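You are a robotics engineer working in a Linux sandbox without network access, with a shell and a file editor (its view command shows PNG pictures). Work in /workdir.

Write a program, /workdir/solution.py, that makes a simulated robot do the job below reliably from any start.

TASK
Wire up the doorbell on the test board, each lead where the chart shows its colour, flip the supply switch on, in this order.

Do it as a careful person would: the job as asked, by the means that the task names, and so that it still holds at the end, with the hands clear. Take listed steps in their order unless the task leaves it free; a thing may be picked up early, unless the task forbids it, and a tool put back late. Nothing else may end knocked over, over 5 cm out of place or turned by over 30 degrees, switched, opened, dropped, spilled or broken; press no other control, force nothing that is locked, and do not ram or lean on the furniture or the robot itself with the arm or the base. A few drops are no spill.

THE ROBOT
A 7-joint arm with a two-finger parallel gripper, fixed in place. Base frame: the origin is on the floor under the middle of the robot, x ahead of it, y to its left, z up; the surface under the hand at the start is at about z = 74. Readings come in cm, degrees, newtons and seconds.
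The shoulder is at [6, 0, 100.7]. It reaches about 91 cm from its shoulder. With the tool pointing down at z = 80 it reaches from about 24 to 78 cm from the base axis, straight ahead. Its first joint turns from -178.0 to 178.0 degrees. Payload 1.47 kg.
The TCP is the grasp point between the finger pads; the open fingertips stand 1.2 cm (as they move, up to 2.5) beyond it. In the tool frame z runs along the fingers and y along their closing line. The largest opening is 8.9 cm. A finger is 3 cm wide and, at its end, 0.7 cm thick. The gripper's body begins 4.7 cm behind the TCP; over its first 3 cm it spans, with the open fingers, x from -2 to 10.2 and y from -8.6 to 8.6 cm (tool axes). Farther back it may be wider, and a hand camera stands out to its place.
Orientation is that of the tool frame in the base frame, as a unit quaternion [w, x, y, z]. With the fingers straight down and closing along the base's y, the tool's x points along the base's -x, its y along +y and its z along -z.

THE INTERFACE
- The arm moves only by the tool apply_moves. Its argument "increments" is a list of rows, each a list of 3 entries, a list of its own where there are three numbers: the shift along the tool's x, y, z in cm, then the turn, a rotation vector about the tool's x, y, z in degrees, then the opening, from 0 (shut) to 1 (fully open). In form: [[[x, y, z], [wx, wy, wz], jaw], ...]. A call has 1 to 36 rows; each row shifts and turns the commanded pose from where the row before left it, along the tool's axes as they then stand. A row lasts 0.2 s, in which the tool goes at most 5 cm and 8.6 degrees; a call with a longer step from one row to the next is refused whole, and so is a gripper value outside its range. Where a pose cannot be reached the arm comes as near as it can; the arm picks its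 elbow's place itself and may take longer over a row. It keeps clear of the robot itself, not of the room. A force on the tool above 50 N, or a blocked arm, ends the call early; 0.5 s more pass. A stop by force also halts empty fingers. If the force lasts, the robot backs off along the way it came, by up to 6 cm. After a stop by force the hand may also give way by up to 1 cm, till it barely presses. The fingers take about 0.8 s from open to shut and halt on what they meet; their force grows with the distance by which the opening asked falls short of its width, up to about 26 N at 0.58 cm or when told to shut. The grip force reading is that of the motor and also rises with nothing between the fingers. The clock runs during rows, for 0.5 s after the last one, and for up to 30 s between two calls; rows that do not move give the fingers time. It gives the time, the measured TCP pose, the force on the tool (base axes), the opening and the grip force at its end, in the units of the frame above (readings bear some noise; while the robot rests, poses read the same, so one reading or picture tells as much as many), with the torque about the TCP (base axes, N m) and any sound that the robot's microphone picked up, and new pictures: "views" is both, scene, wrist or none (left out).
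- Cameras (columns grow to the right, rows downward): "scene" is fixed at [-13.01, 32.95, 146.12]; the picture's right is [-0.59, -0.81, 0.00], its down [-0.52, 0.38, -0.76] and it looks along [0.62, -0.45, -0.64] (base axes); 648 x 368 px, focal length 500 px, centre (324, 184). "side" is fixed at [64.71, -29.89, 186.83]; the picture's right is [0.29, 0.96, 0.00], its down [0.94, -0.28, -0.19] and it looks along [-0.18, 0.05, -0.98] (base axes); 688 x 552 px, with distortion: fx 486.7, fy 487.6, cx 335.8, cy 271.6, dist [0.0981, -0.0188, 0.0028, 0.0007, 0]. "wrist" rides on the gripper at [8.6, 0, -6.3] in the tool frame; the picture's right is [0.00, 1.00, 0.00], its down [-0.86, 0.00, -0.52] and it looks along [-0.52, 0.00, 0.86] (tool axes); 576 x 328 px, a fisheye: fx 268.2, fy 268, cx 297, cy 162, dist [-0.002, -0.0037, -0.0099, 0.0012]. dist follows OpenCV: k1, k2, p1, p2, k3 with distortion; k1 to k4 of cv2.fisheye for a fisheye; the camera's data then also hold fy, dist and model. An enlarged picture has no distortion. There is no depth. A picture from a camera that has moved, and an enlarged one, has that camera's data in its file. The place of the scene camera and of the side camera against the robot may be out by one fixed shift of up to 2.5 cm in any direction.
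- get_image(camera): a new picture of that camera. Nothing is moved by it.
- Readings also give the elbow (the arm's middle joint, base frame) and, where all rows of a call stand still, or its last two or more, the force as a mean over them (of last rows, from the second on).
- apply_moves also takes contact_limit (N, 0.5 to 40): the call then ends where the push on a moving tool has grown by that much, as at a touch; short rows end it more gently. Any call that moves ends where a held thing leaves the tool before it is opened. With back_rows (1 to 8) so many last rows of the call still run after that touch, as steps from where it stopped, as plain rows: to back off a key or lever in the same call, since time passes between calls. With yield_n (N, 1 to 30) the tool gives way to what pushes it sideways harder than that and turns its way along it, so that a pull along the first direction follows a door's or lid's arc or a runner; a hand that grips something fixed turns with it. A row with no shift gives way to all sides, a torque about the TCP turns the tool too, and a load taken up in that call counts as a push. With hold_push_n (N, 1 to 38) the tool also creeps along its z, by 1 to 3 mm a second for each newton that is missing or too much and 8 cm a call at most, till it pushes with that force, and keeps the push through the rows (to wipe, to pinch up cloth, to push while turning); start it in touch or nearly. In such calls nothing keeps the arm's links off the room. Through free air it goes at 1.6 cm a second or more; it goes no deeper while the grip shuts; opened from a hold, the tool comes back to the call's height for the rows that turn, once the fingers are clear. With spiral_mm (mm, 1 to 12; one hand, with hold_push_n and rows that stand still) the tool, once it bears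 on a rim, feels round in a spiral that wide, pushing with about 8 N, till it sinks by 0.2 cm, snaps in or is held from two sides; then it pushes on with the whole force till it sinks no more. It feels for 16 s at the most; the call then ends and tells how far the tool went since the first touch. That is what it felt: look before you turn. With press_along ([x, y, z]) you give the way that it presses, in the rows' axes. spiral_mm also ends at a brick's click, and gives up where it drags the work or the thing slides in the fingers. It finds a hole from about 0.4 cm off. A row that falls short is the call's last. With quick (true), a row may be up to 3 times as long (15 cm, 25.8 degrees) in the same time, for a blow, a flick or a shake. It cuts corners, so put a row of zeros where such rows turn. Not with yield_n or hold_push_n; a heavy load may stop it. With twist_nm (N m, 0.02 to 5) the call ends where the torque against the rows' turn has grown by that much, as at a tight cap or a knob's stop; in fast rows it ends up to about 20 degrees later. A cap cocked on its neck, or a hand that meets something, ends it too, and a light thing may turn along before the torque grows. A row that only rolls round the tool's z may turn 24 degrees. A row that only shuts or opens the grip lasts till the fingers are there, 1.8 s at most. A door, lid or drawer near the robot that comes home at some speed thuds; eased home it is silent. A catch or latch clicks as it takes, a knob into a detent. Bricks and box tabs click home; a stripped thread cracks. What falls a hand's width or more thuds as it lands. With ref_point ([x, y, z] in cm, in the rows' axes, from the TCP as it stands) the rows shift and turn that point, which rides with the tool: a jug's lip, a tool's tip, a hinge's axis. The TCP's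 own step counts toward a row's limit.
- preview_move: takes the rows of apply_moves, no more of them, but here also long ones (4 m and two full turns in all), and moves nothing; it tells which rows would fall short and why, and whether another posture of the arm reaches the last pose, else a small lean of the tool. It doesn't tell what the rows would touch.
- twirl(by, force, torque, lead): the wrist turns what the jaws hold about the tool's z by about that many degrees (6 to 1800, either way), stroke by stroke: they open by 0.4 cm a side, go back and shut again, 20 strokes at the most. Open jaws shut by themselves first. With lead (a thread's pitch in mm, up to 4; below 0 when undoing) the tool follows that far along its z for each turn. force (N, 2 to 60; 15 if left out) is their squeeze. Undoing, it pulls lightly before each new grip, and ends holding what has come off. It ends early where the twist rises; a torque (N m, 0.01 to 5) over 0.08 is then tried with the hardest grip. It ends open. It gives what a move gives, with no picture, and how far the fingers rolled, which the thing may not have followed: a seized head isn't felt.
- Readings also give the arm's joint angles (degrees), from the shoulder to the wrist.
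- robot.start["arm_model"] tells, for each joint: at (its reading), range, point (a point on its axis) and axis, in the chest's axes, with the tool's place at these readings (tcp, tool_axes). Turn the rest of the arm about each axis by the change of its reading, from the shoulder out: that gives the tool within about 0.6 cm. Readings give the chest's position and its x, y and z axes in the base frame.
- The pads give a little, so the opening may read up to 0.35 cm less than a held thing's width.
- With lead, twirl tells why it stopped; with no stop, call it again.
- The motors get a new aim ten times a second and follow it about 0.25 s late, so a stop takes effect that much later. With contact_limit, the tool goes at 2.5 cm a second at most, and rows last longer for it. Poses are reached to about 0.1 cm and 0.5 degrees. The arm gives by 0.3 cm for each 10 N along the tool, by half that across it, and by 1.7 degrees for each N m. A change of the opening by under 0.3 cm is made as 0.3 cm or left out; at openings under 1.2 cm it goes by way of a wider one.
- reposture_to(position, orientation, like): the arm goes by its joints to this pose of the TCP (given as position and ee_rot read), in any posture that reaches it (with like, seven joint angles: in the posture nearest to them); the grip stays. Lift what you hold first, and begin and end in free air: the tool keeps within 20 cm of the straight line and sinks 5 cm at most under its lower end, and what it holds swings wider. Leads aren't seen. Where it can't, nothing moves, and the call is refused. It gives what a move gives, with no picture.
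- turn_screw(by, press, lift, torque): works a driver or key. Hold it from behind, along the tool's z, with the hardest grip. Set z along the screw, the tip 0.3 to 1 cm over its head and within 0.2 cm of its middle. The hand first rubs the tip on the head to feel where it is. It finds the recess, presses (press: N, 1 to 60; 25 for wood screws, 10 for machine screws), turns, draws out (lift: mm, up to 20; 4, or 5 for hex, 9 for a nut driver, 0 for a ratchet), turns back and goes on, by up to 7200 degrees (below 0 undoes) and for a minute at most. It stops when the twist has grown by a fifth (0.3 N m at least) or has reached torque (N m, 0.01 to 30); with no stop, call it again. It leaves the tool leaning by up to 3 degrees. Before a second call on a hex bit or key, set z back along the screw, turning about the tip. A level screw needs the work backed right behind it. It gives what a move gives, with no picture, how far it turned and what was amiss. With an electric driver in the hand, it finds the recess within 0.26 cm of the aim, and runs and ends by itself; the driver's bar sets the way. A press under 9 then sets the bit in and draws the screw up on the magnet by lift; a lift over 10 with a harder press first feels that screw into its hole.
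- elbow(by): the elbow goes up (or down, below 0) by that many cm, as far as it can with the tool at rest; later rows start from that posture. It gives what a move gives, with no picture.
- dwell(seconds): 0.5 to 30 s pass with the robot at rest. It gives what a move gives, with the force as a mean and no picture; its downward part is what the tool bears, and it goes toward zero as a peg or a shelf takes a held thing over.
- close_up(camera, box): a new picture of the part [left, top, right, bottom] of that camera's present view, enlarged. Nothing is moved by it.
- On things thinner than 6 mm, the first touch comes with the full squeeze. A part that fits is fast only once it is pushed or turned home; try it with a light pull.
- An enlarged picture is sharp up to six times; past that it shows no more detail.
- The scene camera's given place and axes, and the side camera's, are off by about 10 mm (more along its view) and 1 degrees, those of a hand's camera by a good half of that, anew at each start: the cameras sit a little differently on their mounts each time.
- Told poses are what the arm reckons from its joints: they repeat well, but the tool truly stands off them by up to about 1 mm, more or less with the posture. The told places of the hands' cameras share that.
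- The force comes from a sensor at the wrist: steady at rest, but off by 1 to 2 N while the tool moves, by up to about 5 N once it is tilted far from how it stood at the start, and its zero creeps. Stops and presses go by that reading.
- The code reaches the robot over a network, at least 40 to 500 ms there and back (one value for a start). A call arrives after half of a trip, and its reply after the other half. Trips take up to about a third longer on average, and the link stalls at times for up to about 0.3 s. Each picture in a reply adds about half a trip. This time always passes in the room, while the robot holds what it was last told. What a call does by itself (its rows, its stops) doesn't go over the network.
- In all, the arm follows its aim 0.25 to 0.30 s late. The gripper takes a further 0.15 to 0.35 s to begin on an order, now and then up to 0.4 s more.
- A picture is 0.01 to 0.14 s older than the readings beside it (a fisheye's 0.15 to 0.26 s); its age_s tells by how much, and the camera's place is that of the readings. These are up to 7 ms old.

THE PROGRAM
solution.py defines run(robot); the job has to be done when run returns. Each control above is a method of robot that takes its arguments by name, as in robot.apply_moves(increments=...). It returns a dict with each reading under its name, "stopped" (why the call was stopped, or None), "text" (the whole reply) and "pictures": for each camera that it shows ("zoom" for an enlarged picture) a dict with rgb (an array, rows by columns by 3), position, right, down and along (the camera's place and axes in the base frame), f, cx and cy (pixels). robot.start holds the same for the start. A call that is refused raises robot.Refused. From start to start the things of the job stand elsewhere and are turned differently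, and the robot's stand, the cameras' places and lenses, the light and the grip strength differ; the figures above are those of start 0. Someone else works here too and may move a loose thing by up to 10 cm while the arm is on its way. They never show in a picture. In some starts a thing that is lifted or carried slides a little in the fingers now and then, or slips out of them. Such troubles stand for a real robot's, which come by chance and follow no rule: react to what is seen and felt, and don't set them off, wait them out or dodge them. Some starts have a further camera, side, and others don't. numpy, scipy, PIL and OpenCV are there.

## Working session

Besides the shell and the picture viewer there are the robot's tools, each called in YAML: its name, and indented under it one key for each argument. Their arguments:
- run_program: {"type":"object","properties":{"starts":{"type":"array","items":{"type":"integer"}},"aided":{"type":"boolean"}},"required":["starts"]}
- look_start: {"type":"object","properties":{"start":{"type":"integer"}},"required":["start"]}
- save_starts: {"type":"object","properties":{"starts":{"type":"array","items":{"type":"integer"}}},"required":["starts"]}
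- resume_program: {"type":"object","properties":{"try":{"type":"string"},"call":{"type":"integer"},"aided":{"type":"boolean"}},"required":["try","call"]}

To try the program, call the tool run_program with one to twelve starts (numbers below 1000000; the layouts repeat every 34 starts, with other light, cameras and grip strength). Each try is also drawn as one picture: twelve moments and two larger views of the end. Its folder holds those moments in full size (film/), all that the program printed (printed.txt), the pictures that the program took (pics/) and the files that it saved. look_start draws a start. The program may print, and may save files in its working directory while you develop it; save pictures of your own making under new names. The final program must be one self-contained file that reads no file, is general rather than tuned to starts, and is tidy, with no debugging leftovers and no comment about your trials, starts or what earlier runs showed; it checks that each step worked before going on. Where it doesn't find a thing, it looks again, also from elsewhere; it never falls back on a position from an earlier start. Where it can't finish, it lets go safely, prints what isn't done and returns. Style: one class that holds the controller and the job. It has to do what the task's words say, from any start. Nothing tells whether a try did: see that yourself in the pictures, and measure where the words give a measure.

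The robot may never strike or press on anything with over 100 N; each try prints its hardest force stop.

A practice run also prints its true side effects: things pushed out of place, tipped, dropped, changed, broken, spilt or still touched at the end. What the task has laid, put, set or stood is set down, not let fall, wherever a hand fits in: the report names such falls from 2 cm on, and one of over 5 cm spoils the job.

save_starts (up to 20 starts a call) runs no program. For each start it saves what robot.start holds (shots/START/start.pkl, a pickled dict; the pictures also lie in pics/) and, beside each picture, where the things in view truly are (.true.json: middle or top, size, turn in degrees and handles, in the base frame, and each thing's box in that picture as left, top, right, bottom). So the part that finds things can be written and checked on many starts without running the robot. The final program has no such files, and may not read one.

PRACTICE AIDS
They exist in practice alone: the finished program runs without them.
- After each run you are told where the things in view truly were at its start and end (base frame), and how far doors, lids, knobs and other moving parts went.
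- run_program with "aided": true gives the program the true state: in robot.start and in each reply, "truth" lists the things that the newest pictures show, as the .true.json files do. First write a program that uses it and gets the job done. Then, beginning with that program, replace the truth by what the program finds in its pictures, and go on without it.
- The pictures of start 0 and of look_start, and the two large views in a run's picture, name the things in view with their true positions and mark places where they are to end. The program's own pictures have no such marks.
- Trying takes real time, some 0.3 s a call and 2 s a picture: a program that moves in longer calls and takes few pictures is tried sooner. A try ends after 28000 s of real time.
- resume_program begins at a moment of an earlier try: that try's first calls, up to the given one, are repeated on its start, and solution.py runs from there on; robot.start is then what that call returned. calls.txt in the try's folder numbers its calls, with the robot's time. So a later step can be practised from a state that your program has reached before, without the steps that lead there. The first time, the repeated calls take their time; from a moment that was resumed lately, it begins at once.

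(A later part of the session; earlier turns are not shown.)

```bash
cd /workdir && ls && wc -l src/*.py && cat src/00_head.py src/10_motion.py
```

```text
base.py
build.py
cal0.py
cal1.py
cal2.py
col.py
collect.py
dat.py
debug.py
ed.py
hand.py
job.py
kin.py
lc.py
lp.py
lv.py
m.py
mont.py
pics
proxy.py
runs
shots
solution.py
src
st.py
start0
t_board.py
t_chart0.py
t_leads.py
t_map0.py
t_plan.py
t_s2.py
t_sock.py
tr.sh
truth.py
v
  146 src/00_head.py
  177 src/10_motion.py
  233 src/20_see.py
  113 src/30_leads.py
  147 src/40_plan.py
  252 src/50_do.py
 1068 total
"""Wire up the doorbell test board as its chart shows, then switch the supply on.

Lengths are in cm, angles in degrees, forces in newtons.
A pose of the tool is [x, y, z, yaw, tilt, roll]. With all three angles at zero the fingers point
down and the hand camera looks ahead along +x; tilt swings the fingers forward. Yaw is not wrapped:
it also tells how far the last joint is wound.
A place on the table is [x, y, yaw].
"""
import itertools
from types import SimpleNamespace

import cv2
import numpy as np
from scipy.ndimage import gaussian_filter1d
from scipy.optimize import least_squares
from scipy.sparse.csgraph import dijkstra
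from scipy.spatial.distance import cdist
from scipy.spatial.transform import Rotation

# The robot.
TABLE_Z = 74.0
SHOULDER = np.array([6.0, 0.0, 100.7])
WRIST_BACK, WRIST_ASIDE, WRIST_REACH = 24.7, 7.6, 62.5
FULL_OPENING = 8.88
FINGERTIP, FINGER_LINK, FINGER_HALF, FINGER_THICK = 2.5, 5.5, 1.5, 0.7
FINGERS_DOWN = np.diag([-1.0, 1.0, -1.0])
DRAG_HEIGHT, CARRY_HEIGHT, HOVER_HEIGHT, TRAVEL_HEIGHT = 4.5, 9.0, 12.0, 19.0

# The board. Origin on the table under the middle of the socket faces, x into the board, y left.
MODULE_Y = np.array([17.1, 5.7, -5.7, -17.1])
SOCKETS = np.array([[0.0, y + side, 5.0] for y in MODULE_Y for side in (2.4, -2.4)])
SOCKET_NAMES = ("PUSH 1", "PUSH 2", "SUPPLY -", "SUPPLY +", "BELL 1", "BELL 2", "LAMP 1", "LAMP 2")
SOCKET_RADIUS = 0.9
MODULE_DEPTH, MODULE_TOP, BOARD_END = 8.4, 8.0, 24.7
BOARD_BOXES = np.array([
    [[-1.0, -BOARD_END, -5.0], [9.4, BOARD_END, 1.2]],
    [[0.0, -22.3, -5.0], [MODULE_DEPTH, 22.3, MODULE_TOP]],
    [[1.5, 14.4, 0.0], [6.9, 19.8, 10.0]],
    [[3.4, 3.7, 0.0], [5.0, 7.7, 11.3]],
    [[0.6, -9.3, 0.0], [7.8, -2.1, 11.5]],
    [[2.3, -19.0, 0.0], [6.1, -15.2, 13.8]]])
LEVER_PIVOT = np.array([4.2, 5.7, MODULE_TOP])

# The chart. Origin under the middle of its lower edge, x to its back.
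CHART_HALF_WIDTH, CHART_DEPTH = 21.0, 19.3
CHART_TOP = np.array([15.0, 0.0, 26.0])
CHART_BOX_Y = np.array([15.3, 5.1, -5.1, -15.3])

# A plug. Origin in the middle of its body, x toward the pin.
PLUG_HALF, PLUG_FRONT, PIN_LENGTH, PLUG_GRIP = 0.65, 1.6, 1.8, -0.55
PIN_BULGE = 0.15
CABLE_RADIUS = 0.2

# Colours as (log R/G, log B/G), in pictures balanced on the table top.
TABLE_TINT = np.array([-0.17, -0.15])
MODULE_TINTS = np.array([[-0.02, 0.02], [-0.03, 0.02], [-0.34, 0.34], [0.11, -0.32]])
PAPER_TINT = np.array([0.03, -0.04])
INK_TINTS = {"black": (0.04, -0.05), "blue": (-0.22, 0.4), "red": (0.8, -0.1), "yellow": (0.15, -0.8)}


def wrap(angle):
    return (angle + 180.0) % 360.0 - 180.0


def heading(yaw):
    """Unit vectors in the table's plane."""
    return np.stack([np.cos(np.radians(yaw)), np.sin(np.radians(yaw))], -1)


def bearing(vector):
    return np.degrees(np.arctan2(vector[..., 1], vector[..., 0]))


def grid(*axes):
    """All combinations of the values on the axes, one to a row."""
    return np.stack(np.meshgrid(*axes, indexing="ij"), -1).reshape(-1, len(axes)).astype(float)


def ramp(value, low, high):
    return np.clip((value - low) / (high - low), 0.0, 1.0)


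def likeness(tints, tint):
    """From 0 to 1, how near tints are to one tint."""
    return np.exp(-((tints - tint) ** 2).sum(-1) / (0.08 + 0.3 * np.linalg.norm(tint)) ** 2)


def turned(points, yaw):
    """Points turned about the vertical."""
    points = np.asarray(points, float)
    cos, sin = np.cos(np.radians(yaw)), np.sin(np.radians(yaw))
    x, y = cos * points[..., 0] - sin * points[..., 1], sin * points[..., 0] + cos * points[..., 1]
    return np.stack([x, y] + [points[..., 2] + 0 * x for _ in range(points.shape[-1] - 2)], -1)


def tool_axes(pose):
    angles = np.asarray(pose, float)[..., [3, 5, 4]] * [1, 1, -1]
    return Rotation.from_euler("ZXY", angles, degrees=True).as_matrix() @ FINGERS_DOWN


def winding(pose):
    """The last joint's angle at a pose, were the elbow straight up."""
    return bearing(pose[..., :2] - SHOULDER[:2]) - pose[..., 3] - 180.0


def stretch(pose):
    """The distance from the shoulder to the wrist at a pose."""
    along = tool_axes(pose)[..., 2]
    arm = pose[..., :3] - WRIST_BACK * along - SHOULDER
    across = np.linalg.norm(np.cross(arm, along), axis=-1)
    return np.hypot((arm * along).sum(-1), across - WRIST_ASIDE)


def winding_limit(pose):
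    """The last joint's range, and what a swing of the elbow adds to it."""
    return 175.0 + np.interp(stretch(pose), [47.0, 57.0, 63.0], [36.0, 24.0, 11.0])


def fingertip(opening):
    """How far the fingertips stand beyond the TCP."""
    return FINGERTIP - FINGER_LINK + np.sqrt(FINGER_LINK ** 2 - (opening / 2 - 0.9) ** 2)


def between(start, end, shift, turn):
    """Poses after start up to end, at most so far apart."""
    count = max(np.linalg.norm(end[:3] - start[:3]) / shift, np.abs(end[3:] - start[3:]).sum() / turn)
    return np.linspace(start, end, int(count) + 2)[1:]


def box_distance(points, boxes):
    """Signed distance from each point to the nearest box."""
    gap = np.maximum(boxes[:, 0] - points[..., None, :], points[..., None, :] - boxes[:, 1])
    return (np.linalg.norm(np.maximum(gap, 0.0), axis=-1) + np.minimum(gap.max(-1), 0.0)).min(-1)


def climb(score, guess, step, rounds=4):
    """The nearby best of a score that rates many rows of parameters at once."""
    guess, step = np.asarray(guess, float), np.asarray(step, float)
    offsets = grid(*[[0, -1, 1, -2, 2]] * len(guess))
    for _ in range(rounds):
        trials = guess + offsets * step
        scores = score(trials)
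        guess, step = trials[scores.argmax()], step / 2
    return guess, scores.max()


class DoorbellJob:
    """The arm's controller and the job."""

    def __init__(self, robot):
        self.robot = robot
        self.table = TABLE_Z
        self.mount_error = np.zeros(6)
        self.gains = np.ones(3, np.float32)
        self.board = None
        self.chart = None
        self.wiring = []
        self.seated = set()
        self.switched_on = False
        self.last_seen = None
        self.misses = np.zeros((0, 2))
        self.heard = ""
        self.pose = np.zeros(6)
        self.note(robot.start)
        self.pose[3] += 360.0 * round((winding(self.pose) - self.joints[6]) / 360.0)
        self.opening = self.width
        picture, axes = robot.start["pictures"]["wrist"], tool_axes(self.pose)
        self.lens = picture
        self.camera_offset = (picture["position"] - self.pose[:3]) @ axes
        self.camera_axes = axes.T @ np.array([picture["right"], picture["down"], picture["along"]]).T

    # ---- Moving ----

    def note(self, reply):
        """Keep the readings of a reply."""
        axes = Rotation.from_quat(np.roll(reply["ee_rot"], -1)).as_matrix()
        yaw, roll, lean = Rotation.from_matrix(axes @ FINGERS_DOWN).as_euler("ZXY", degrees=True)
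        self.pose = np.r_[reply["position"], self.pose[3] + wrap(yaw - self.pose[3]), -lean, roll]
        self.joints = np.array(reply["joint angles"])
        self.force = np.array(reply.get("mean force", reply["force"]))
        self.width = reply["gripper_width"]
        self.heard += " ".join(line for line in reply.get("text", "").splitlines() if "heard" in line)
        return reply

    def rows(self, path, step):
        """Rows that lead from the present pose through a path and pause at each corner."""
        rows, last, jaw = [], self.pose, min(1.0, self.opening / FULL_OPENING)
        for corner in path:
            for pose in [*between(last, corner, step, 8.0), corner]:
                axes = tool_axes(last)
                turn = Rotation.from_matrix(axes.T @ tool_axes(pose)).as_rotvec(degrees=True)
                rows.append([((pose[:3] - last[:3]) @ axes).tolist(), turn.tolist(), jaw])
                last = pose
        return rows

    def move(self, *path, step=3.0, **options):
        """Go through the poses; true if the tool came to the last one."""
        rows = self.rows(path, step)
        for first in range(0, len(rows), 36):
            part = rows[first:first + 36]
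            wound = self.joints[6] - winding(self.pose)
            reply = self.note(self.robot.apply_moves(increments=part, **options))
            self.pose[3] += 360.0 * round((wound + winding(self.pose) - self.joints[6]) / 360.0)
            if reply["stopped"]:
                return False
        error = np.abs(self.pose - path[-1])
        return error[:3].max() < 0.6 and error[3:].max() < 3.0

    def stay(self, count, **options):
        rows = [[[0, 0, 0], [0, 0, 0], min(1.0, self.opening / FULL_OPENING)]] * count
        return self.note(self.robot.apply_moves(increments=rows, **options))

    def grip(self, opening):
        self.opening = opening
        self.stay(1)

    def at_height(self, pose, height):
        return np.r_[pose[:2], self.table + height, pose[3:]]

    @staticmethod
    def raised(pose, by):
        return pose + [0.0, 0.0, by, 0.0, 0.0, 0.0]

    def paired(self, first, second):
        """Two poses wound so that the last joint gets from one to the other with the least turning."""
        def cost(pair):
            excess = [abs(winding(pose)) - winding_limit(pose) for pose in pair]
            return (abs(pair[0][3] - pair[1][3]) + 100.0 * np.maximum(excess, 0.0).sum()
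                    + 3.0 * sum(max(abs(winding(pose)) - 175.0, 0.0) for pose in pair)
                    + 0.05 * abs(pair[0][3] - self.pose[3]))

        turns = np.outer([-360.0, 0.0, 360.0], [0, 0, 0, 1, 0, 0])
        return min(itertools.product(self.wound(first, 0.0) + turns, self.wound(second, 0.0) + turns), key=cost)

    def wound(self, pose, near):
        """The same pose with the last joint wound as near to a given angle as it can be."""
        pose = np.array(pose, float)
        options = wrap(winding(pose)) + np.array([-360.0, 0.0, 360.0])
        excess = np.maximum(np.abs(options) - winding_limit(pose), 0.0)
        pose[3] += winding(pose) - options[np.argmin(np.abs(options - near) + 1e4 * excess)]
        return pose

    def hand_points(self, opening):
        """Points on the hand and its camera, in the tool's frame."""
        half = opening / 2
        camera = self.camera_offset + self.camera_axes @ self.mount_error[:3]
        side = np.vstack([
            grid([-1.6, 0, 1.6], [half + 0.7], [FINGERTIP]),
            grid([-1.6, 0, 1.6], [half + 1.3], [1.3, 0, -1.5]),
            grid([-1.5, 1.5], [half + 2.0], [-2.5]),
            grid([-0.7, 0.7], [4.0 + 0.7 * half], [-3.7]),
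            grid([-0.7, 0.7], [5.3 + 0.75 * half], [-4.7, -6.0]),
            grid([-2.4, 0, 2.4], [0, 1.7, 3.4], [-4.7, -7.0]),
            grid([-1.8, 1.8], [5.0], [-5.2, -7.0]),
            grid([-3.6, 0, 3.6], [0, 2.5, 5.0], [-10, -15, -20, -25]),
            grid([-5.5], [0, 2.0], [-8.4, -12])])
        return np.vstack([side, side * [1, -1, 1], camera + grid([-1.3, 0.3, 1.9], [-1.4, 0, 1.4], [0.9, -1.0])])

    def room(self, points):
        """How far points are from the board, the plugs in it and the chart."""
        distance = np.full(points.shape[:-1], 99.0)
        if self.board is not None:
            plugs = [SOCKETS[k] + [[-5.0, -0.8, -0.8], [0.0, 0.8, 0.8]] for k in self.seated]
            distance = box_distance(self.local(self.board, points), np.array([*BOARD_BOXES, *plugs]))
        if self.chart is not None:
            x, y, z = np.moveaxis(self.local(self.chart, points), -1, 0)
            front = (CHART_TOP[0] * z - CHART_TOP[2] * x) / np.linalg.norm(CHART_TOP)
            faces = [front, np.abs(y) - CHART_HALF_WIDTH, x - CHART_DEPTH, z - CHART_TOP[2]]
            distance = np.minimum(distance, np.max(faces, axis=0) - 0.7)
        return distance

    def clearance(self, poses, opening):
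        """The least room round the hand at each pose."""
        poses = np.atleast_2d(poses)
        points = poses[:, None, :3] + self.hand_points(opening) @ tool_axes(poses).transpose(0, 2, 1)
        return self.room(points).min(1)

    def path_clearance(self, path, opening):
        poses = np.vstack([between(a, b, 1.5, 10.0) for a, b in zip(path, path[1:])])
        return self.clearance(poses, opening).min()

    def drawn_in(self, pose):
        """A pose moved toward the shoulder as far as it takes to be in reach."""
        pose = np.array(pose, float)
        for _ in range(60):
            if stretch(pose) > WRIST_REACH + 1.0:
                pose[:2] -= heading(bearing(pose[:2] - SHOULDER[:2])) / 2
        return pose

    def unwind(self, goal):
        """High over the table, take a posture with the elbow up and the last joint wound for a goal."""
        azimuth = bearing(goal[:2] - SHOULDER[:2])
        wind = np.clip(winding(goal), -180.0, 180.0)
        swing = -30.0 * np.sign(wind) * ramp(abs(wind), 120.0, 170.0)
        home = np.r_[SHOULDER[:2] + 50.0 * heading(azimuth), self.table + 30.0, azimuth - wind - 180.0, 0, 0]
        self.move(self.drawn_in(self.at_height(self.pose, 30.0)), step=4.5)
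        try:
            self.note(self.robot.reposture_to(
                position=home[:3].tolist(),
                orientation=np.roll(Rotation.from_matrix(tool_axes(home)).as_quat(), 1).tolist(),
                like=[azimuth - swing, 15.0, swing, 100.0, 0.0, 70.0, float(np.clip(wind, -165.0, 165.0))]))
        except self.robot.Refused:
            return
        self.pose[3] += 360.0 * round((winding(self.pose) - self.joints[6]) / 360.0)

    def travel(self, goal):
        """Take the empty hand to a pose, over the board and round the chart."""
        for attempt in range(2):
            if attempt or abs(winding(goal) - winding(self.pose)) > 200.0:
                self.unwind(goal)
            start, end = (self.drawn_in(self.at_height(pose, max(TRAVEL_HEIGHT, pose[2] - self.table)))
                          for pose in (self.pose, goal))
            middle = (start + end) / 2
            middle[:2] = SHOULDER[:2] + 42.0 * heading(bearing(middle[:2] - SHOULDER[:2]))
            paths = [[start, end, goal], [start, middle, end, goal]]
            if min(self.pose[2], goal[2]) > self.table + 9.0:
                paths.insert(0, [goal])
            opening = max(self.opening, self.width)
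            path = max(paths, key=lambda way: min(2.5, round(self.path_clearance([self.pose, *way], opening), 1)))
            if self.move(*path, step=4.0):
                return True
        return False
```

```bash
cd /workdir && cat src/20_see.py
```

```text
    # ---- Seeing ----

    def world(self, places, points):
        """Points of a thing in the base frame, for one place of it or for each of many."""
        places = np.asarray(places, float)
        places = places.reshape(places.shape[:-1] + (1,) * (np.ndim(points) - 1) + (3,))
        return turned(points, places[..., 2]) + places * [1, 1, 0] + [0, 0, self.table]

    def local(self, place, points):
        return turned(points - np.r_[place[:2], self.table][:np.shape(points)[-1]], -place[2])

    def view(self, picture):
        """A picture of the hand camera with its colours balanced and the hand's state at the time."""
        rgb = cv2.GaussianBlur(picture["rgb"].astype(np.float32), (0, 0), 0.7) * self.gains
        logs = np.log(rgb + 6.0)
        left, _, right = np.linalg.svd(np.array([picture["right"], picture["down"], picture["along"]]).T)
        return SimpleNamespace(picture=picture, rgb=rgb, tint=logs[..., [0, 2]] - logs[..., [1]],
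                               axes=left @ right, pose=self.pose.copy(), width=self.width)

    def camera(self, view, error=None):
        error = self.mount_error if error is None else error
        return (view.picture["position"] + view.axes @ error[:3],
                view.axes @ Rotation.from_rotvec(error[3:], degrees=True).as_matrix())

    @staticmethod
    def pixels(lens, rays):
        """Column and row of rays that are given in a camera's axes."""
        if lens.get("model") == "fisheye":
            radius = np.hypot(rays[..., 0], rays[..., 1]) + 1e-9
            angle = np.arctan2(radius, rays[..., 2])
            scale = angle * np.polyval([*lens["dist"][::-1], 1.0], np.minimum(angle, 1.4) ** 2) / radius
        else:
            scale = 1.0 / np.maximum(rays[..., 2], 1e-3)
        focal = [lens["f"], lens.get("fy", lens["f"])]
        return rays[..., :2] * scale[..., None] * focal + [lens["cx"] - 0.5, lens["cy"] - 0.5]

    def project(self, view, points, error=None):
        position, axes = self.camera(view, error)
        return self.pixels(view.picture, (points - position) @ axes)

    def sample(self, view, image, points):
        """What an image made from a view holds at points in the base frame; zero outside it."""
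        spots = np.clip(self.project(view, points), -9, 9999).astype(np.float32).reshape(-1, 2)
        count = len(spots)
        spots = np.resize(spots, (count // 1024 + 1, 1024, 2))
        values = cv2.remap(np.asarray(image, np.float32), spots, None, cv2.INTER_LINEAR)
        return values.reshape(-1, *image.shape[2:])[:count].reshape(points.shape[:-1] + image.shape[2:])

    def close_up(self, point, radius):
        """An enlarged view of what lies within a radius of a point, once the arm is at rest."""
        self.note(self.robot.dwell(seconds=0.6))
        ray = ((point - self.pose[:3]) @ tool_axes(self.pose) - self.camera_offset) @ self.camera_axes
        ray -= self.mount_error[:3]
        half = np.clip(self.lens["f"] * np.arctan2(radius, np.linalg.norm(ray)), 40, 163)
        middle = np.clip(self.pixels(self.lens, ray), half, np.array(self.lens["rgb"].shape[1::-1]) - half)
        box = np.r_[middle - half, middle + half].astype(int).tolist()
        return self.view(self.robot.close_up(camera="wrist", box=box)["pictures"]["zoom"])

    def viewpoint(self, point, distance, yaw, tilt=0.0, roll=0.0):
        """The pose from which the hand camera looks straight at a point."""
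        pose = np.r_[point, yaw, tilt, roll]
        pose[:3] -= tool_axes(pose) @ (self.camera_offset + distance * self.camera_axes[:, 2])
        return self.wound(self.drawn_in(pose), winding(self.pose))

    def balance_colours(self, view):
        """Take the camera's colour cast out, going by the green table top."""
        red, blue = view.tint[..., 0], view.tint[..., 1]
        green = (red + blue < -0.2) & (np.abs(red - blue) < 0.35) & (view.rgb[..., 1] > 50)
        if green.mean() > 0.05:
            red, blue = np.exp(TABLE_TINT - np.median(view.tint[green], axis=0))
            self.gains = self.gains * np.float32([red, 1.0, blue])

    def spot_pattern(self, view, parts, places):
        """The place at which parts, each given as points and their tint, fit a view, or None."""
        images = [likeness(view.tint, tint) for _, tint in parts]

        def score(trials):
            means = [self.sample(view, image, self.world(trials, points)).mean(1)
                     for image, (points, _) in zip(images, parts)]
            return np.prod(np.array(means) + 0.02, axis=0) ** (1 / len(parts))

        scores = np.concatenate([score(part) for part in np.array_split(places, 8)])
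        place, quality = climb(score, places[scores.argmax()], [0.8, 0.8, 3.0])
        return place if quality > 0.4 else None

    # ---- The board ----

    def spot_board(self, view):
        """The board's rough place, from the colours of its modules' tops, or None."""
        rim = grid([0.8, 3.0, 5.4, 7.6], [-4.4, -3.6, 3.6, 4.4], [MODULE_TOP])
        parts = [(rim + [0, y, 0], tint) for y, tint in zip(MODULE_Y, MODULE_TINTS)]
        parts.append((grid([-4.0, -2.5], np.linspace(-22, 22, 8), [0]), TABLE_TINT))
        return self.spot_pattern(
            view, parts, grid(np.arange(25, 85, 1.5), np.arange(-45, 45, 1.5), np.arange(-32, 33, 8)))

    def spot_socket(self, view, guess, reach=0.35, share=0.8):
        """The middle of the socket's collar that is seen near a point of the board's face, or None."""
        round_it = heading(np.arange(0, 360, 7.5))
        across = turned([[0, 1, 0], [0, 0, 1]], self.board[2])
        for half in (reach, 0.15):
            radii = SOCKET_RADIUS + np.arange(-half, half, 0.01)
            spokes = self.sample(view, view.rgb, guess + (round_it @ across)[:, None] * radii[:, None])
            edges = gaussian_filter1d(spokes[..., 1:].sum(-1), 3, axis=1, order=1, mode="nearest")
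            rim = round_it * radii[edges.argmax(1), None]
            fit = least_squares(
                lambda c: np.r_[np.linalg.norm(rim - c[:2], axis=1) - c[2], c[2] - SOCKET_RADIUS],
                [0.0, 0.0, SOCKET_RADIUS], loss="cauchy", f_scale=0.03)
            guess = guess + fit.x[:2] @ across
        fits = (np.abs(fit.fun) < 0.04).mean() > share and abs(fit.x[2] - SOCKET_RADIUS) < 0.1
        return guess if fits else None

    def spot_sockets(self, view):
        """The pixel of each socket that a view shows."""
        circle = np.c_[np.zeros(10), heading(np.arange(0, 360, 36))]
        light = np.log(view.rgb[..., 1:].sum(-1) + 12.0)

        def shifted(shifts):
            aside, up, slope, spread = (shifts[..., k, None] for k in range(4))
            return SOCKETS + np.stack(np.broadcast_arrays(
                0.0, aside + spread * SOCKETS[:, 1], up + slope * SOCKETS[:, 1]), -1)

        def collar(middles):
            inner, outer = (self.sample(view, light, self.world(self.board, middles[..., None, :] + radius * circle))
                            for radius in (0.65, 1.15))
            return np.clip(outer - inner, 0.0, 0.3).mean(-1) ** 3

        shifts = grid(np.arange(-3, 3.1, 0.3), np.arange(-3, 3.1, 0.3),
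                      np.arange(-0.1, 0.11, 0.02), np.arange(-0.05, 0.06, 0.025))
        scores = np.concatenate([collar(shifted(part)).sum(1) for part in np.array_split(shifts, 8)])
        nudges = grid([0], *[[0, -0.15, 0.15, -0.3, 0.3, -0.45, 0.45]] * 2)
        guesses = shifted(shifts[scores.argmax()])
        guesses += nudges[collar(guesses[:, None] + nudges).argmax(1)]
        found = [self.spot_socket(view, guess) for guess in self.world(self.board, guesses)]
        return {k: self.project(view, point) for k, point in enumerate(found) if point is not None}

    def adjust(self, sightings):
        """Fit the camera's seat on the hand, the board's place and the table's height to the sightings."""
        def misfit(x):
            sockets = self.world(x[6:9], SOCKETS + [0, 0, x[9] - self.table])
            errors = [(self.project(view, sockets[list(seen)], x[:6]) - list(seen.values())).ravel()
                      * 1500.0 / view.picture["f"] for view, seen in sightings]
            return np.concatenate([*errors, x[:6] / 0.6, [(x[9] - TABLE_Z) / 0.5]])

        fit = least_squares(misfit, np.r_[self.mount_error, self.board, self.table], loss="soft_l1")
        self.mount_error, self.board, self.table = fit.x[:6], fit.x[6:9], fit.x[9]
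        return np.median(np.abs(fit.fun))

    def measure_board(self):
        """Look at the sockets from several sides; true once board and camera fit all that was seen."""
        side = np.sign(winding(self.pose))
        sightings = []
        for aside, distance, yaw, tilt, roll in (
                (0, 30, 15, 22, 0), (0, 22, 52, 22, 0), (-6, 19, 15, -3, 0), (6, 19, 25, 22, 22),
                (0, 21, 15, 42, 0), (-6, 22, 20, 20, -15), (0, 26, 40, 25, 0), (6, 20, 20, 8, 0)):
            target = self.world(self.board, [0.0, -side * aside, 5.0 + 0.08 * max(tilt, 0)])
            self.travel(self.viewpoint(target, distance, self.board[2] + side * yaw, tilt, side * roll))
            view = self.close_up(target, 0.8 * distance)
            seen = self.spot_sockets(view)
            if not sightings and len(seen) < len(SOCKETS) - 1:
                return False
            if len(seen) >= 3:
                sightings.append((view, seen))
                if self.adjust(sightings) < 2.5 and len(sightings) >= 5:
                    return True
        return False

    def find_board(self):
        """Find the board, and with it the hand camera's true seat."""
        picture = self.robot.start["pictures"]["wrist"]
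        for azimuth in (None, 0.0, -25.0, 25.0):
            if azimuth is not None:
                lookout = np.r_[SHOULDER[:2] + 38.0 * heading(azimuth), self.table + 34.0, azimuth, 3.0, 0.0]
                self.travel(self.wound(lookout, winding(self.pose)))
                self.note(self.robot.dwell(seconds=0.6))
                picture = self.robot.get_image(camera="wrist")["pictures"]["wrist"]
            self.balance_colours(self.view(picture))
            self.board = self.spot_board(self.view(picture))
            if self.board is not None and self.measure_board():
                return
            self.mount_error, self.table = np.zeros(6), TABLE_Z
        raise RuntimeError("the test board is not to be found")

    # ---- The chart ----

    @staticmethod
    def on_chart(across, up):
        """A grid of points on the chart's face."""
        return grid(across, up) @ np.array([[0.0, 1.0, 0.0], CHART_TOP / np.linalg.norm(CHART_TOP)])

    def spot_chart(self, view):
        """The chart's place and the colour of the line at each of its terminals, or None."""
        parts = [(self.on_chart(y + np.array([-3.9, 0, 3.9]), [15.6, 17.5, 19.5, 24.2]), tint)
                 for y, tint in zip(CHART_BOX_Y, MODULE_TINTS)]
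        parts.append((self.on_chart([-19.5, -10.2, 0, 10.2, 19.5], [8, 13.5]), PAPER_TINT))
        places = self.board + grid(np.arange(8, 42, 1.5), np.arange(-30, 30, 1.5), np.arange(-40, 41, 8))
        place = self.spot_pattern(view, parts, places)
        if place is None:
            return None
        stubs = np.array([self.on_chart([y + side], np.arange(11.5, 14.5, 0.5))
                          for y in CHART_BOX_Y for side in (2.15, -2.15)])
        light = np.log(view.rgb.min(-1) + 20.0)

        def contrast(trials, bright, dark):
            lit, unlit = (self.sample(view, light, self.world(trials, points)) for points in (bright, dark))
            return np.clip(lit - unlit, 0.0, 0.6)

        def outline(inset):
            return np.vstack([self.on_chart(np.arange(-18, 19, 4), [inset, np.linalg.norm(CHART_TOP) - inset]),
                              self.on_chart([inset - CHART_HALF_WIDTH, CHART_HALF_WIDTH - inset], range(3, 30, 3))])

        def lines(trials):
            return np.minimum(*[contrast(trials, stubs + [0, side, 0], stubs) for side in (-1.0, 1.0)]).mean(-1)

        def score(trials):
            return lines(trials).mean(-1) + contrast(trials, outline(0.4), outline(-0.4)).mean(-1)

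        places = place + grid(np.arange(-3, 3.1, 0.5), np.arange(-1.5, 1.6, 0.3), np.arange(-8, 9, 2))
        place, _ = climb(score, places[score(places).argmax()], [0.25, 0.15, 1.0], 2)
        inks = np.median(self.sample(view, view.tint, self.world(place, stubs)), axis=1)
        colours = [list(INK_TINTS)[k] for k in cdist(inks, list(INK_TINTS.values())).argmin(1)]
        readable = lines(place).min() > 0.3 and all(colours.count(colour) == 2 for colour in colours)
        return (place, colours) if readable else None

    def read_chart(self):
        """Learn where the chart stands and which colour of lead belongs in each socket."""
        for aside, height, distance, tilt in ((0, 22, 42, 32), (10, 24, 40, 28), (-10, 24, 40, 28), (0, 18, 48, 20)):
            target = self.world(self.board, [24.0, aside, height])
            self.travel(self.viewpoint(target, distance, self.board[2] + 5.0 * np.sign(winding(self.pose)), tilt))
            found = self.spot_chart(self.close_up(target - [0, 0, 10.0], 40.0))
            if found:
                self.chart, self.wiring = found
                return
        raise RuntimeError("the chart cannot be read")
```

```bash
cd /workdir && cat src/30_leads.py src/40_plan.py
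```

```text
    # ---- Finding the leads ----

    def outlined(self, view, solids):
        """One where convex solids, given by their corners, show in a view, zero elsewhere."""
        mask = np.zeros(view.rgb.shape[:2], np.uint8)
        for solid in solids:
            corners = np.clip(self.project(view, solid), -20000, 20000).round().astype(np.int32)
            cv2.fillConvexPoly(mask, cv2.convexHull(corners), 1)
        return mask

    def uncovered(self, view):
        """Zero where modules, chart or fingers cover a view, one elsewhere."""
        half = view.width / 2
        finger = np.vstack([grid([-1.8, 1.8], [half - 0.15, half + outside], [fingertip(view.width) - back])
                            for outside, back in ((1.0, 0.0), (1.7, 1.1), (4.0, 6.5))])
        solids = [view.pose[:3] + (finger * [1, side, 1]) @ tool_axes(view.pose).T for side in (-1, 1)]
        solids += [self.world(self.board, grid(*np.maximum(box, [-99, -99, 1.2]).T)) for box in BOARD_BOXES[1:]]
        edges = [-CHART_HALF_WIDTH - 0.3, CHART_HALF_WIDTH + 0.3]
        solids.append(self.world(self.chart, np.vstack([
            grid([-0.6, CHART_DEPTH], edges, [0.0]), grid([CHART_TOP[0]], edges, [CHART_TOP[2] + 0.5])])))
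        return 1 - self.outlined(view, solids)

    def lead_images(self, view):
        """For each colour of lead, how much each pixel of a view looks like it."""
        red, blue, light = view.tint[..., 0], view.tint[..., 1], view.rgb[..., 1]
        uncovered = self.uncovered(view)
        table = likeness(view.tint, TABLE_TINT) ** 2 * uncovered * (light > 20)
        spread = 1.2 * view.picture["f"] / (view.picture["position"][2] - self.table)
        nearby, ground = (cv2.GaussianBlur(image, (0, 0), spread) for image in (table, table * light))
        darkness = 1.0 - light * nearby / (ground + 1e-3)
        greyness = 1.0 - np.linalg.norm(view.tint - [0.03, 0.0], axis=-1) / 0.25
        images = {"red": ramp(red, 0.3, 0.8) * ramp(blue, -1.2, -0.8),
                  "blue": ramp(blue - red, 0.3, 0.8),
                  "yellow": ramp(-blue - 0.35 * ramp(darkness, -0.1, 0.1), 0.3, 0.7) * ramp(-red, -0.7, -0.45)
                  * ramp(-red - blue, 0.2, 0.4)}
        plate = self.outlined(view, [self.world(self.board, grid(*BOARD_BOXES[0, :, :2].T, [0.0, 1.2]))])
        known = cv2.morphologyEx(np.uint8(sum(images.values(), table + plate) > 0.3), cv2.MORPH_OPEN, np.ones((4, 4)))
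        margin = cv2.distanceTransform(1 - known, cv2.DIST_L2, 5) < 2.0 * spread
        enclosed = cv2.distanceTransform(np.pad(np.uint8(margin), 1), cv2.DIST_L2, 5)[1:-1, 1:-1] > 2.0 * spread
        fringe = cv2.dilate(np.maximum(images["red"], ramp(red, 0.12, 0.2)), np.ones((3, 3)))
        images["black"] = ramp(np.maximum(darkness, 0.0) + 0.7 * greyness, 0.45, 0.7) * enclosed * (1.0 - fringe)
        return {colour: image * uncovered * (nearby > 0.03) for colour, image in images.items()}

    def spot_plugs(self, view, image, patch):
        """The places of the plugs that lie among the coloured points of a patch of the table."""
        def level(trials, source, xs, ys, z):
            return self.sample(view, source, self.world(trials, grid(xs, ys, [z])))

        def inside(trials, xs, ys):
            return sum(level(trials, image, xs, ys, z) for z in (0.1, 2 * PLUG_HALF - 0.1)).mean(1) / 2

        def outside(trials, xs, ys):
            return 1.0 - np.minimum(*[level(trials, image, xs, ys, z) for z in (0.0, 2 * PLUG_HALF)]).mean(1)

        brass = ramp(view.tint[..., 0] - view.tint[..., 1], 0.1, 0.45) * ramp(-view.tint[..., 0], -0.7, -0.4)
        brass *= 1.0 - 0.7 * image

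        def score(trials):
            body = inside(trials, np.linspace(-1.45, 1.45, 7), [-0.5, 0, 0.5])
            flanks = outside(trials, np.linspace(-1.4, 1.4, 5), [-0.9, 0.9])
            ends = outside(trials, [1.85, 2.1], [-0.5, 0.5]) + outside(trials, [-2.0, -2.4], [-0.7, 0.7]) / 2
            tail = level(trials, image, [-2.0, -2.4, -2.8, -3.2, -3.6], [0], PLUG_HALF).mean(1)
            pin = level(trials, brass, [2.3, 2.6, 2.9, 3.2], [0], PLUG_HALF).mean(1)
            pin -= level(trials, brass, [2.6, 3.2], [-0.6, 0.6], PLUG_HALF).mean(1)
            return body * (0.25 + 0.2 * flanks + 0.1 * ends + 0.15 * tail + 0.25 * pin)

        ring = np.c_[0.45 * heading(np.arange(0, 360, 45)), np.full(8, self.table + PLUG_HALF)]
        thick = patch[self.sample(view, image, np.c_[patch, 0 * patch[:, 0]][:, None] + ring).mean(1) > 0.75]
        plugs = []
        if len(thick):
            trials = np.array([[x, y, yaw] for x, y in thick[::len(thick) // 600 + 1] for yaw in range(0, 360, 12)])
            scores = score(trials)
            for _ in range(5):
                if scores.max() > 0.4:
                    guess = trials[scores.argmax()]
                    place, quality = climb(score, guess, [0.12, 0.12, 4.0], 3)
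                    if quality > 0.62 and all(np.linalg.norm((place - other)[:2]) > 1.1 for other, _ in plugs):
                        plugs.append((place, quality))
                    scores[(np.abs(self.local(guess, trials[:, :2])) < [2.6, 0.9]).all(1)] = 0.0
        return plugs

    def coloured(self, view, image, middle, height):
        """The points of a level round a middle at which an image is lit."""
        points = grid(np.arange(-36, 36, 0.2), np.arange(-36, 36, 0.2), [self.table + height]) + np.r_[middle[:2], 0]
        return points[self.sample(view, image, points) > 0.5, :2]

    def spot_cable(self, view, image, middle):
        """Knots along the cable that an image shows, as rows of x, y, direction and breadth."""
        points = self.coloured(view, image, middle, CABLE_RADIUS)
        points = points[::len(points) // 4000 + 1]
        knots, left = [], np.ones(len(points), bool)
        while left.any():
            distance = np.linalg.norm(points - points[left.argmax()], axis=1)
            left &= distance > 0.9
            near = points[distance < 1.3]
            if len(near) >= 8:
                spreads, axes = np.linalg.eigh(np.cov(near.T))
                knots.append([*near.mean(0), bearing(axes[:, 1]), np.sqrt(12.0 * abs(spreads[0]))])
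        return np.array(knots).reshape(-1, 4)

    def spot_leads(self, view, middle):
        """All that a view shows of the leads: loose plugs, cables and where they cover the table."""
        images = self.lead_images(view)
        plugs = [SimpleNamespace(colour=colour, place=place, quality=quality)
                 for colour in self.unfinished()
                 for place, quality in self.spot_plugs(
                     view, images[colour], self.coloured(view, images[colour], middle, PLUG_HALF))]
        cables = {colour: self.spot_cable(view, image, middle) for colour, image in images.items()}
        return SimpleNamespace(view=view, images=images, plugs=plugs, cables=cables)

    def unfinished(self):
        return sorted({colour for k, colour in enumerate(self.wiring) if k not in self.seated})

    def lookouts(self):
        """Where to look for leads, each with the tool's yaw and tilt, the likeliest first."""
        near = [(4, 35, 10, -8), (4, -35, -10, -8), (-12, 0, 0, -15)]
        far = [(17, 18, 0, -28), (17, -18, 0, -28), (16, 40, -25, 5), (16, -40, 25, 5), (17, 0, 0, -30),
               (-14, 40, 35, -10), (-14, -40, -35, -10), (4, 56, 45, 0), (4, -56, -45, 0)]
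        stops = [] if self.last_seen is None else [(self.last_seen, bearing(self.last_seen - SHOULDER[:2]) / 2, -10)]
        for group in (near, far):
            group = [(self.world(self.board, [x, y, 0])[:2], self.board[2] + yaw, tilt) for x, y, yaw, tilt in group]
            stops += sorted(group, key=lambda stop: np.linalg.norm(stop[0] - self.pose[:2]))
        return stops

    def look_at(self, spot, yaw, tilt):
        self.opening = FULL_OPENING
        spot = np.r_[spot, self.table]
        poses = [self.viewpoint(spot, distance, yaw, tilt) for distance in (36.0, 42.0, 48.0)]
        self.travel(poses[np.minimum(self.clearance(poses, FULL_OPENING), 3.0).argmax()])
        return self.spot_leads(self.close_up(spot, 40.0), spot)

    # ---- Choosing what to take ----

    def obstacles(self, sight):
        """Discs (x, y, radius) that cover the leads in sight, and the colour of each."""
        discs, colours = [], []
        for colour, knots in sight.cables.items():
            for plug in sight.plugs:
                if plug.colour == colour:
                    knots = knots[(np.abs(self.local(plug.place, knots[:, :2])) > [3.4, 1.4]).any(1)]
                    discs += [[*self.world(plug.place, [x, 0, 0])[:2], PLUG_HALF] for x in (-2, -1, 0, 1, 2.5)]
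            discs += [[x, y, CABLE_RADIUS] for x, y in knots[:, :2]]
            colours += [colour] * (len(discs) - len(colours))
        return np.array(discs).reshape(-1, 3), np.array(colours, str)

    def pinch_at(self, spot, opening, obstacles, own, turns, tilts=(0,), rolls=(0,)):
        """The best way to set the open fingers on the table astride a spot (x, y, direction), or None."""
        angles = grid(turns, tilts, rolls)
        poses = np.c_[np.zeros((len(angles), 3)), angles + [spot[2], 0, 0]]
        axes, outside = tool_axes(poses), opening / 2 + FINGER_THICK
        corners = grid([-FINGER_HALF, FINGER_HALF], [-outside, outside], [fingertip(opening)])
        nip = np.outer(np.sign(angles[:, 1]), [0.9, 0, 0]) + [0, 0, FINGERTIP - 0.3]
        poses[:, :2] = spot[:2] - np.einsum("nij,nj->ni", axes, nip)[:, :2]
        poses[:, 2] = self.table - (axes[:, 2] @ corners.T).min(1)
        others = obstacles[~(own & (np.abs(self.local(spot, obstacles[:, :2])[:, 1]) < 0.6))]
        offsets = np.abs(turned(others[:, :2] - poses[:, None, :2], -poses[:, 3:4]))
        clutter = (offsets - others[:, 2:] < [FINGER_HALF + 0.15, outside + 0.15]).all(-1).sum(1)
        costs = (0.2 * np.abs(wrap(2 * angles[:, 0]) / 2) + 0.3 * np.abs(angles[:, 1]) + 0.5 * np.abs(angles[:, 2])
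                 + 0.01 * np.abs(angles[:, 0]) + 50.0 * np.sqrt(clutter)
                 + 25.0 * (np.linalg.norm(self.misses - spot[:2], axis=1) < 2.0).sum())
        room = self.clearance(poses, opening)
        costs += 6.0 * np.maximum(1.5 - room, 0.0)
        costs[(stretch(poses) > WRIST_REACH) | (room < 0.6)] = np.inf
        if np.isinf(costs.min()):
            return None
        return SimpleNamespace(cost=costs.min(), spot=spot, pose=poses[costs.argmin()], opening=opening, goal=None)

    def footing(self, points):
        """How far points of the table are from the board, the plugs in it and the chart."""
        levels = [np.concatenate([points, np.full(points.shape[:-1] + (1,), self.table + z)], -1) for z in (1.0, 5.0)]
        return np.minimum(*map(self.room, levels))

    def haul_goal(self, pinch, plug_at, rope, obstacles, tether):
        """Where to take a pinched lead so that a plug, a rope's length behind, comes to lie free; and the cost."""
        goals = self.world(self.board, grid(np.arange(-18, 13, 2.0), np.arange(-46, 47, 2.0), [0]))[:, :2]
        away = np.linalg.norm(plug_at - goals, axis=1)
        ends = goals + (plug_at - goals) * np.minimum(1.0, rope / (away + 1e-6))[:, None]
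        radius = np.linalg.norm(ends - SHOULDER[:2], axis=1)
        trail = self.footing(np.linspace(plug_at, ends, 8))
        costs = (0.4 * np.linalg.norm(goals - pinch.spot[:2], axis=1)
                 + 4.0 * np.maximum(np.abs(radius - 47.0) - 16.0, 0.0)
                 + 4.0 * np.maximum(8.0 - trail[-1], 0.0)
                 + 4.0 * np.maximum(rope + 5.0 - away, 0.0)
                 + 2.0 * np.maximum(-12.0 - self.local(self.board, ends)[:, 0], 0.0)
                 + 6.0 * np.maximum(np.minimum(trail[0], 2.0) - trail.min(0), 0.0) * (rope > 0)
                 + 4.0 * np.maximum(4.5 - cdist(ends, obstacles[:, :2]).min(1, initial=99.0), 0.0))
        if tether is not None:
            slack = max(np.linalg.norm(pinch.spot[:2] - tether), 36.0 - rope)
            costs += 10.0 * np.maximum(np.linalg.norm(goals - tether, axis=1) - slack, 0.0)
        for k in np.argsort(costs)[:60]:
            goal = np.r_[goals[k], pinch.pose[2:]]
            if stretch(goal) < WRIST_REACH and self.clearance(goal, pinch.opening) > 1.5:
                return goal, costs[k]
        return None, np.inf

    def ways_to_take(self, sight, colour, plug):
        """Plans for a loose plug: to pick it up for its socket, or to haul it to a better place.

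        With no plug in sight, they haul in the far end of the cable that comes from the seated one.
        """
        obstacles, colours = self.obstacles(sight)
        own, knots = colours == colour, sight.cables[colour]
        tethers = [self.world(self.board, SOCKETS[k] - [6, 0, 0])[:2] for k in self.seated if self.wiring[k] == colour]
        tether = tethers[0] if tethers else None

        def along_cable(start):
            hops = cdist(*[np.vstack([start, knots[:, :2]])] * 2)
            allowed = hops < 3.2
            allowed[0] = hops[0] <= hops[0, 1:].min(initial=8.0) + 0.5
            return dijkstra((hops + 1e-3) * allowed, indices=0)[1:]

        plans, hauls = [], []
        if plug is not None:
            plug_at = plug.place[:2]
            spot = np.r_[self.world(plug.place, [PLUG_GRIP, 0, 0])[:2], plug.place[2]]
            plans = [self.pinch_at(spot, opening, obstacles, own, turns)
                     for opening, turns in ((3.0, (0, -12, 12)), (2.1, (0,)))]
            hauls = [(0.0, self.pinch_at(spot, opening, obstacles, own, np.add.outer([0, 180], turns).ravel(),
                                         (0, -10, 10, -20, 20, -30, 30), (0, -8, 8, -16, 16)))
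                     for opening, turns in ((2.6, [0]), (4.2, [-35, -20, 20, 35]))]
            ropes = 3.0 + along_cable(self.world(plug.place, [-3.0, 0, 0])[:2])
        else:
            ropes = along_cable(knots[0, :2] if tether is None else tether) if len(knots) else np.zeros(0)
            if np.isfinite(ropes).sum() < 6:
                return []
            plug_at = knots[np.where(np.isfinite(ropes), ropes, 0.0).argmax(), :2]
            ropes = 8.0 + along_cable(plug_at)
        hauls += [(rope, self.pinch_at(knot[:3], 2.6, obstacles, own, (0, -25, 25, 180, 155, -155), (0, -10, 10)))
                  for knot, rope in zip(knots, ropes) if 4.5 < rope < 30.0 and knot[3] < 0.85]
        hauls = sorted(((rope, pinch) for rope, pinch in hauls if pinch), key=lambda haul: haul[0] / 2 + haul[1].cost)
        for rope, pinch in hauls[:8]:
            moving = np.vstack([plug_at, knots[ropes < rope + 12.0, :2]])
            staying = ~own | (cdist(obstacles[:, :2], moving).min(1) > 2.6)
            pinch.goal, cost = self.haul_goal(pinch, plug_at, rope, obstacles[staying], tether)
            pinch.cost += 20.0 + rope / 2 + cost
            pinch.rope = rope
            plans.append(pinch)
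        plans = [plan for plan in plans if plan and np.isfinite(plan.cost)]
        for plan in plans:
            plan.colour, plan.rope = colour, getattr(plan, "rope", 0.0)
            plan.cost += 0.2 * np.linalg.norm(self.local(self.board, plug_at))
        return plans

    def next_plan(self):
        """Look round for the best next thing to take; a lead that is begun comes first."""
        begun = [colour for colour in self.unfinished() if any(self.wiring[k] == colour for k in self.seated)]
        fallbacks = []
        for lookout in self.lookouts():
            sight = self.look_at(*lookout)
            plans = [plan for plug in sight.plugs for plan in self.ways_to_take(sight, plug.colour, plug)]
            wanted = [plan for plan in plans if plan.colour in begun or not begun]
            if wanted:
                return min(wanted, key=lambda plan: plan.cost)
            fallbacks += plans
            for colour in self.unfinished():
                fallbacks += self.ways_to_take(sight, colour, None)
        if not fallbacks:
            raise RuntimeError("no loose plug is in sight and in reach")
        return min(fallbacks, key=lambda plan: plan.cost)
```

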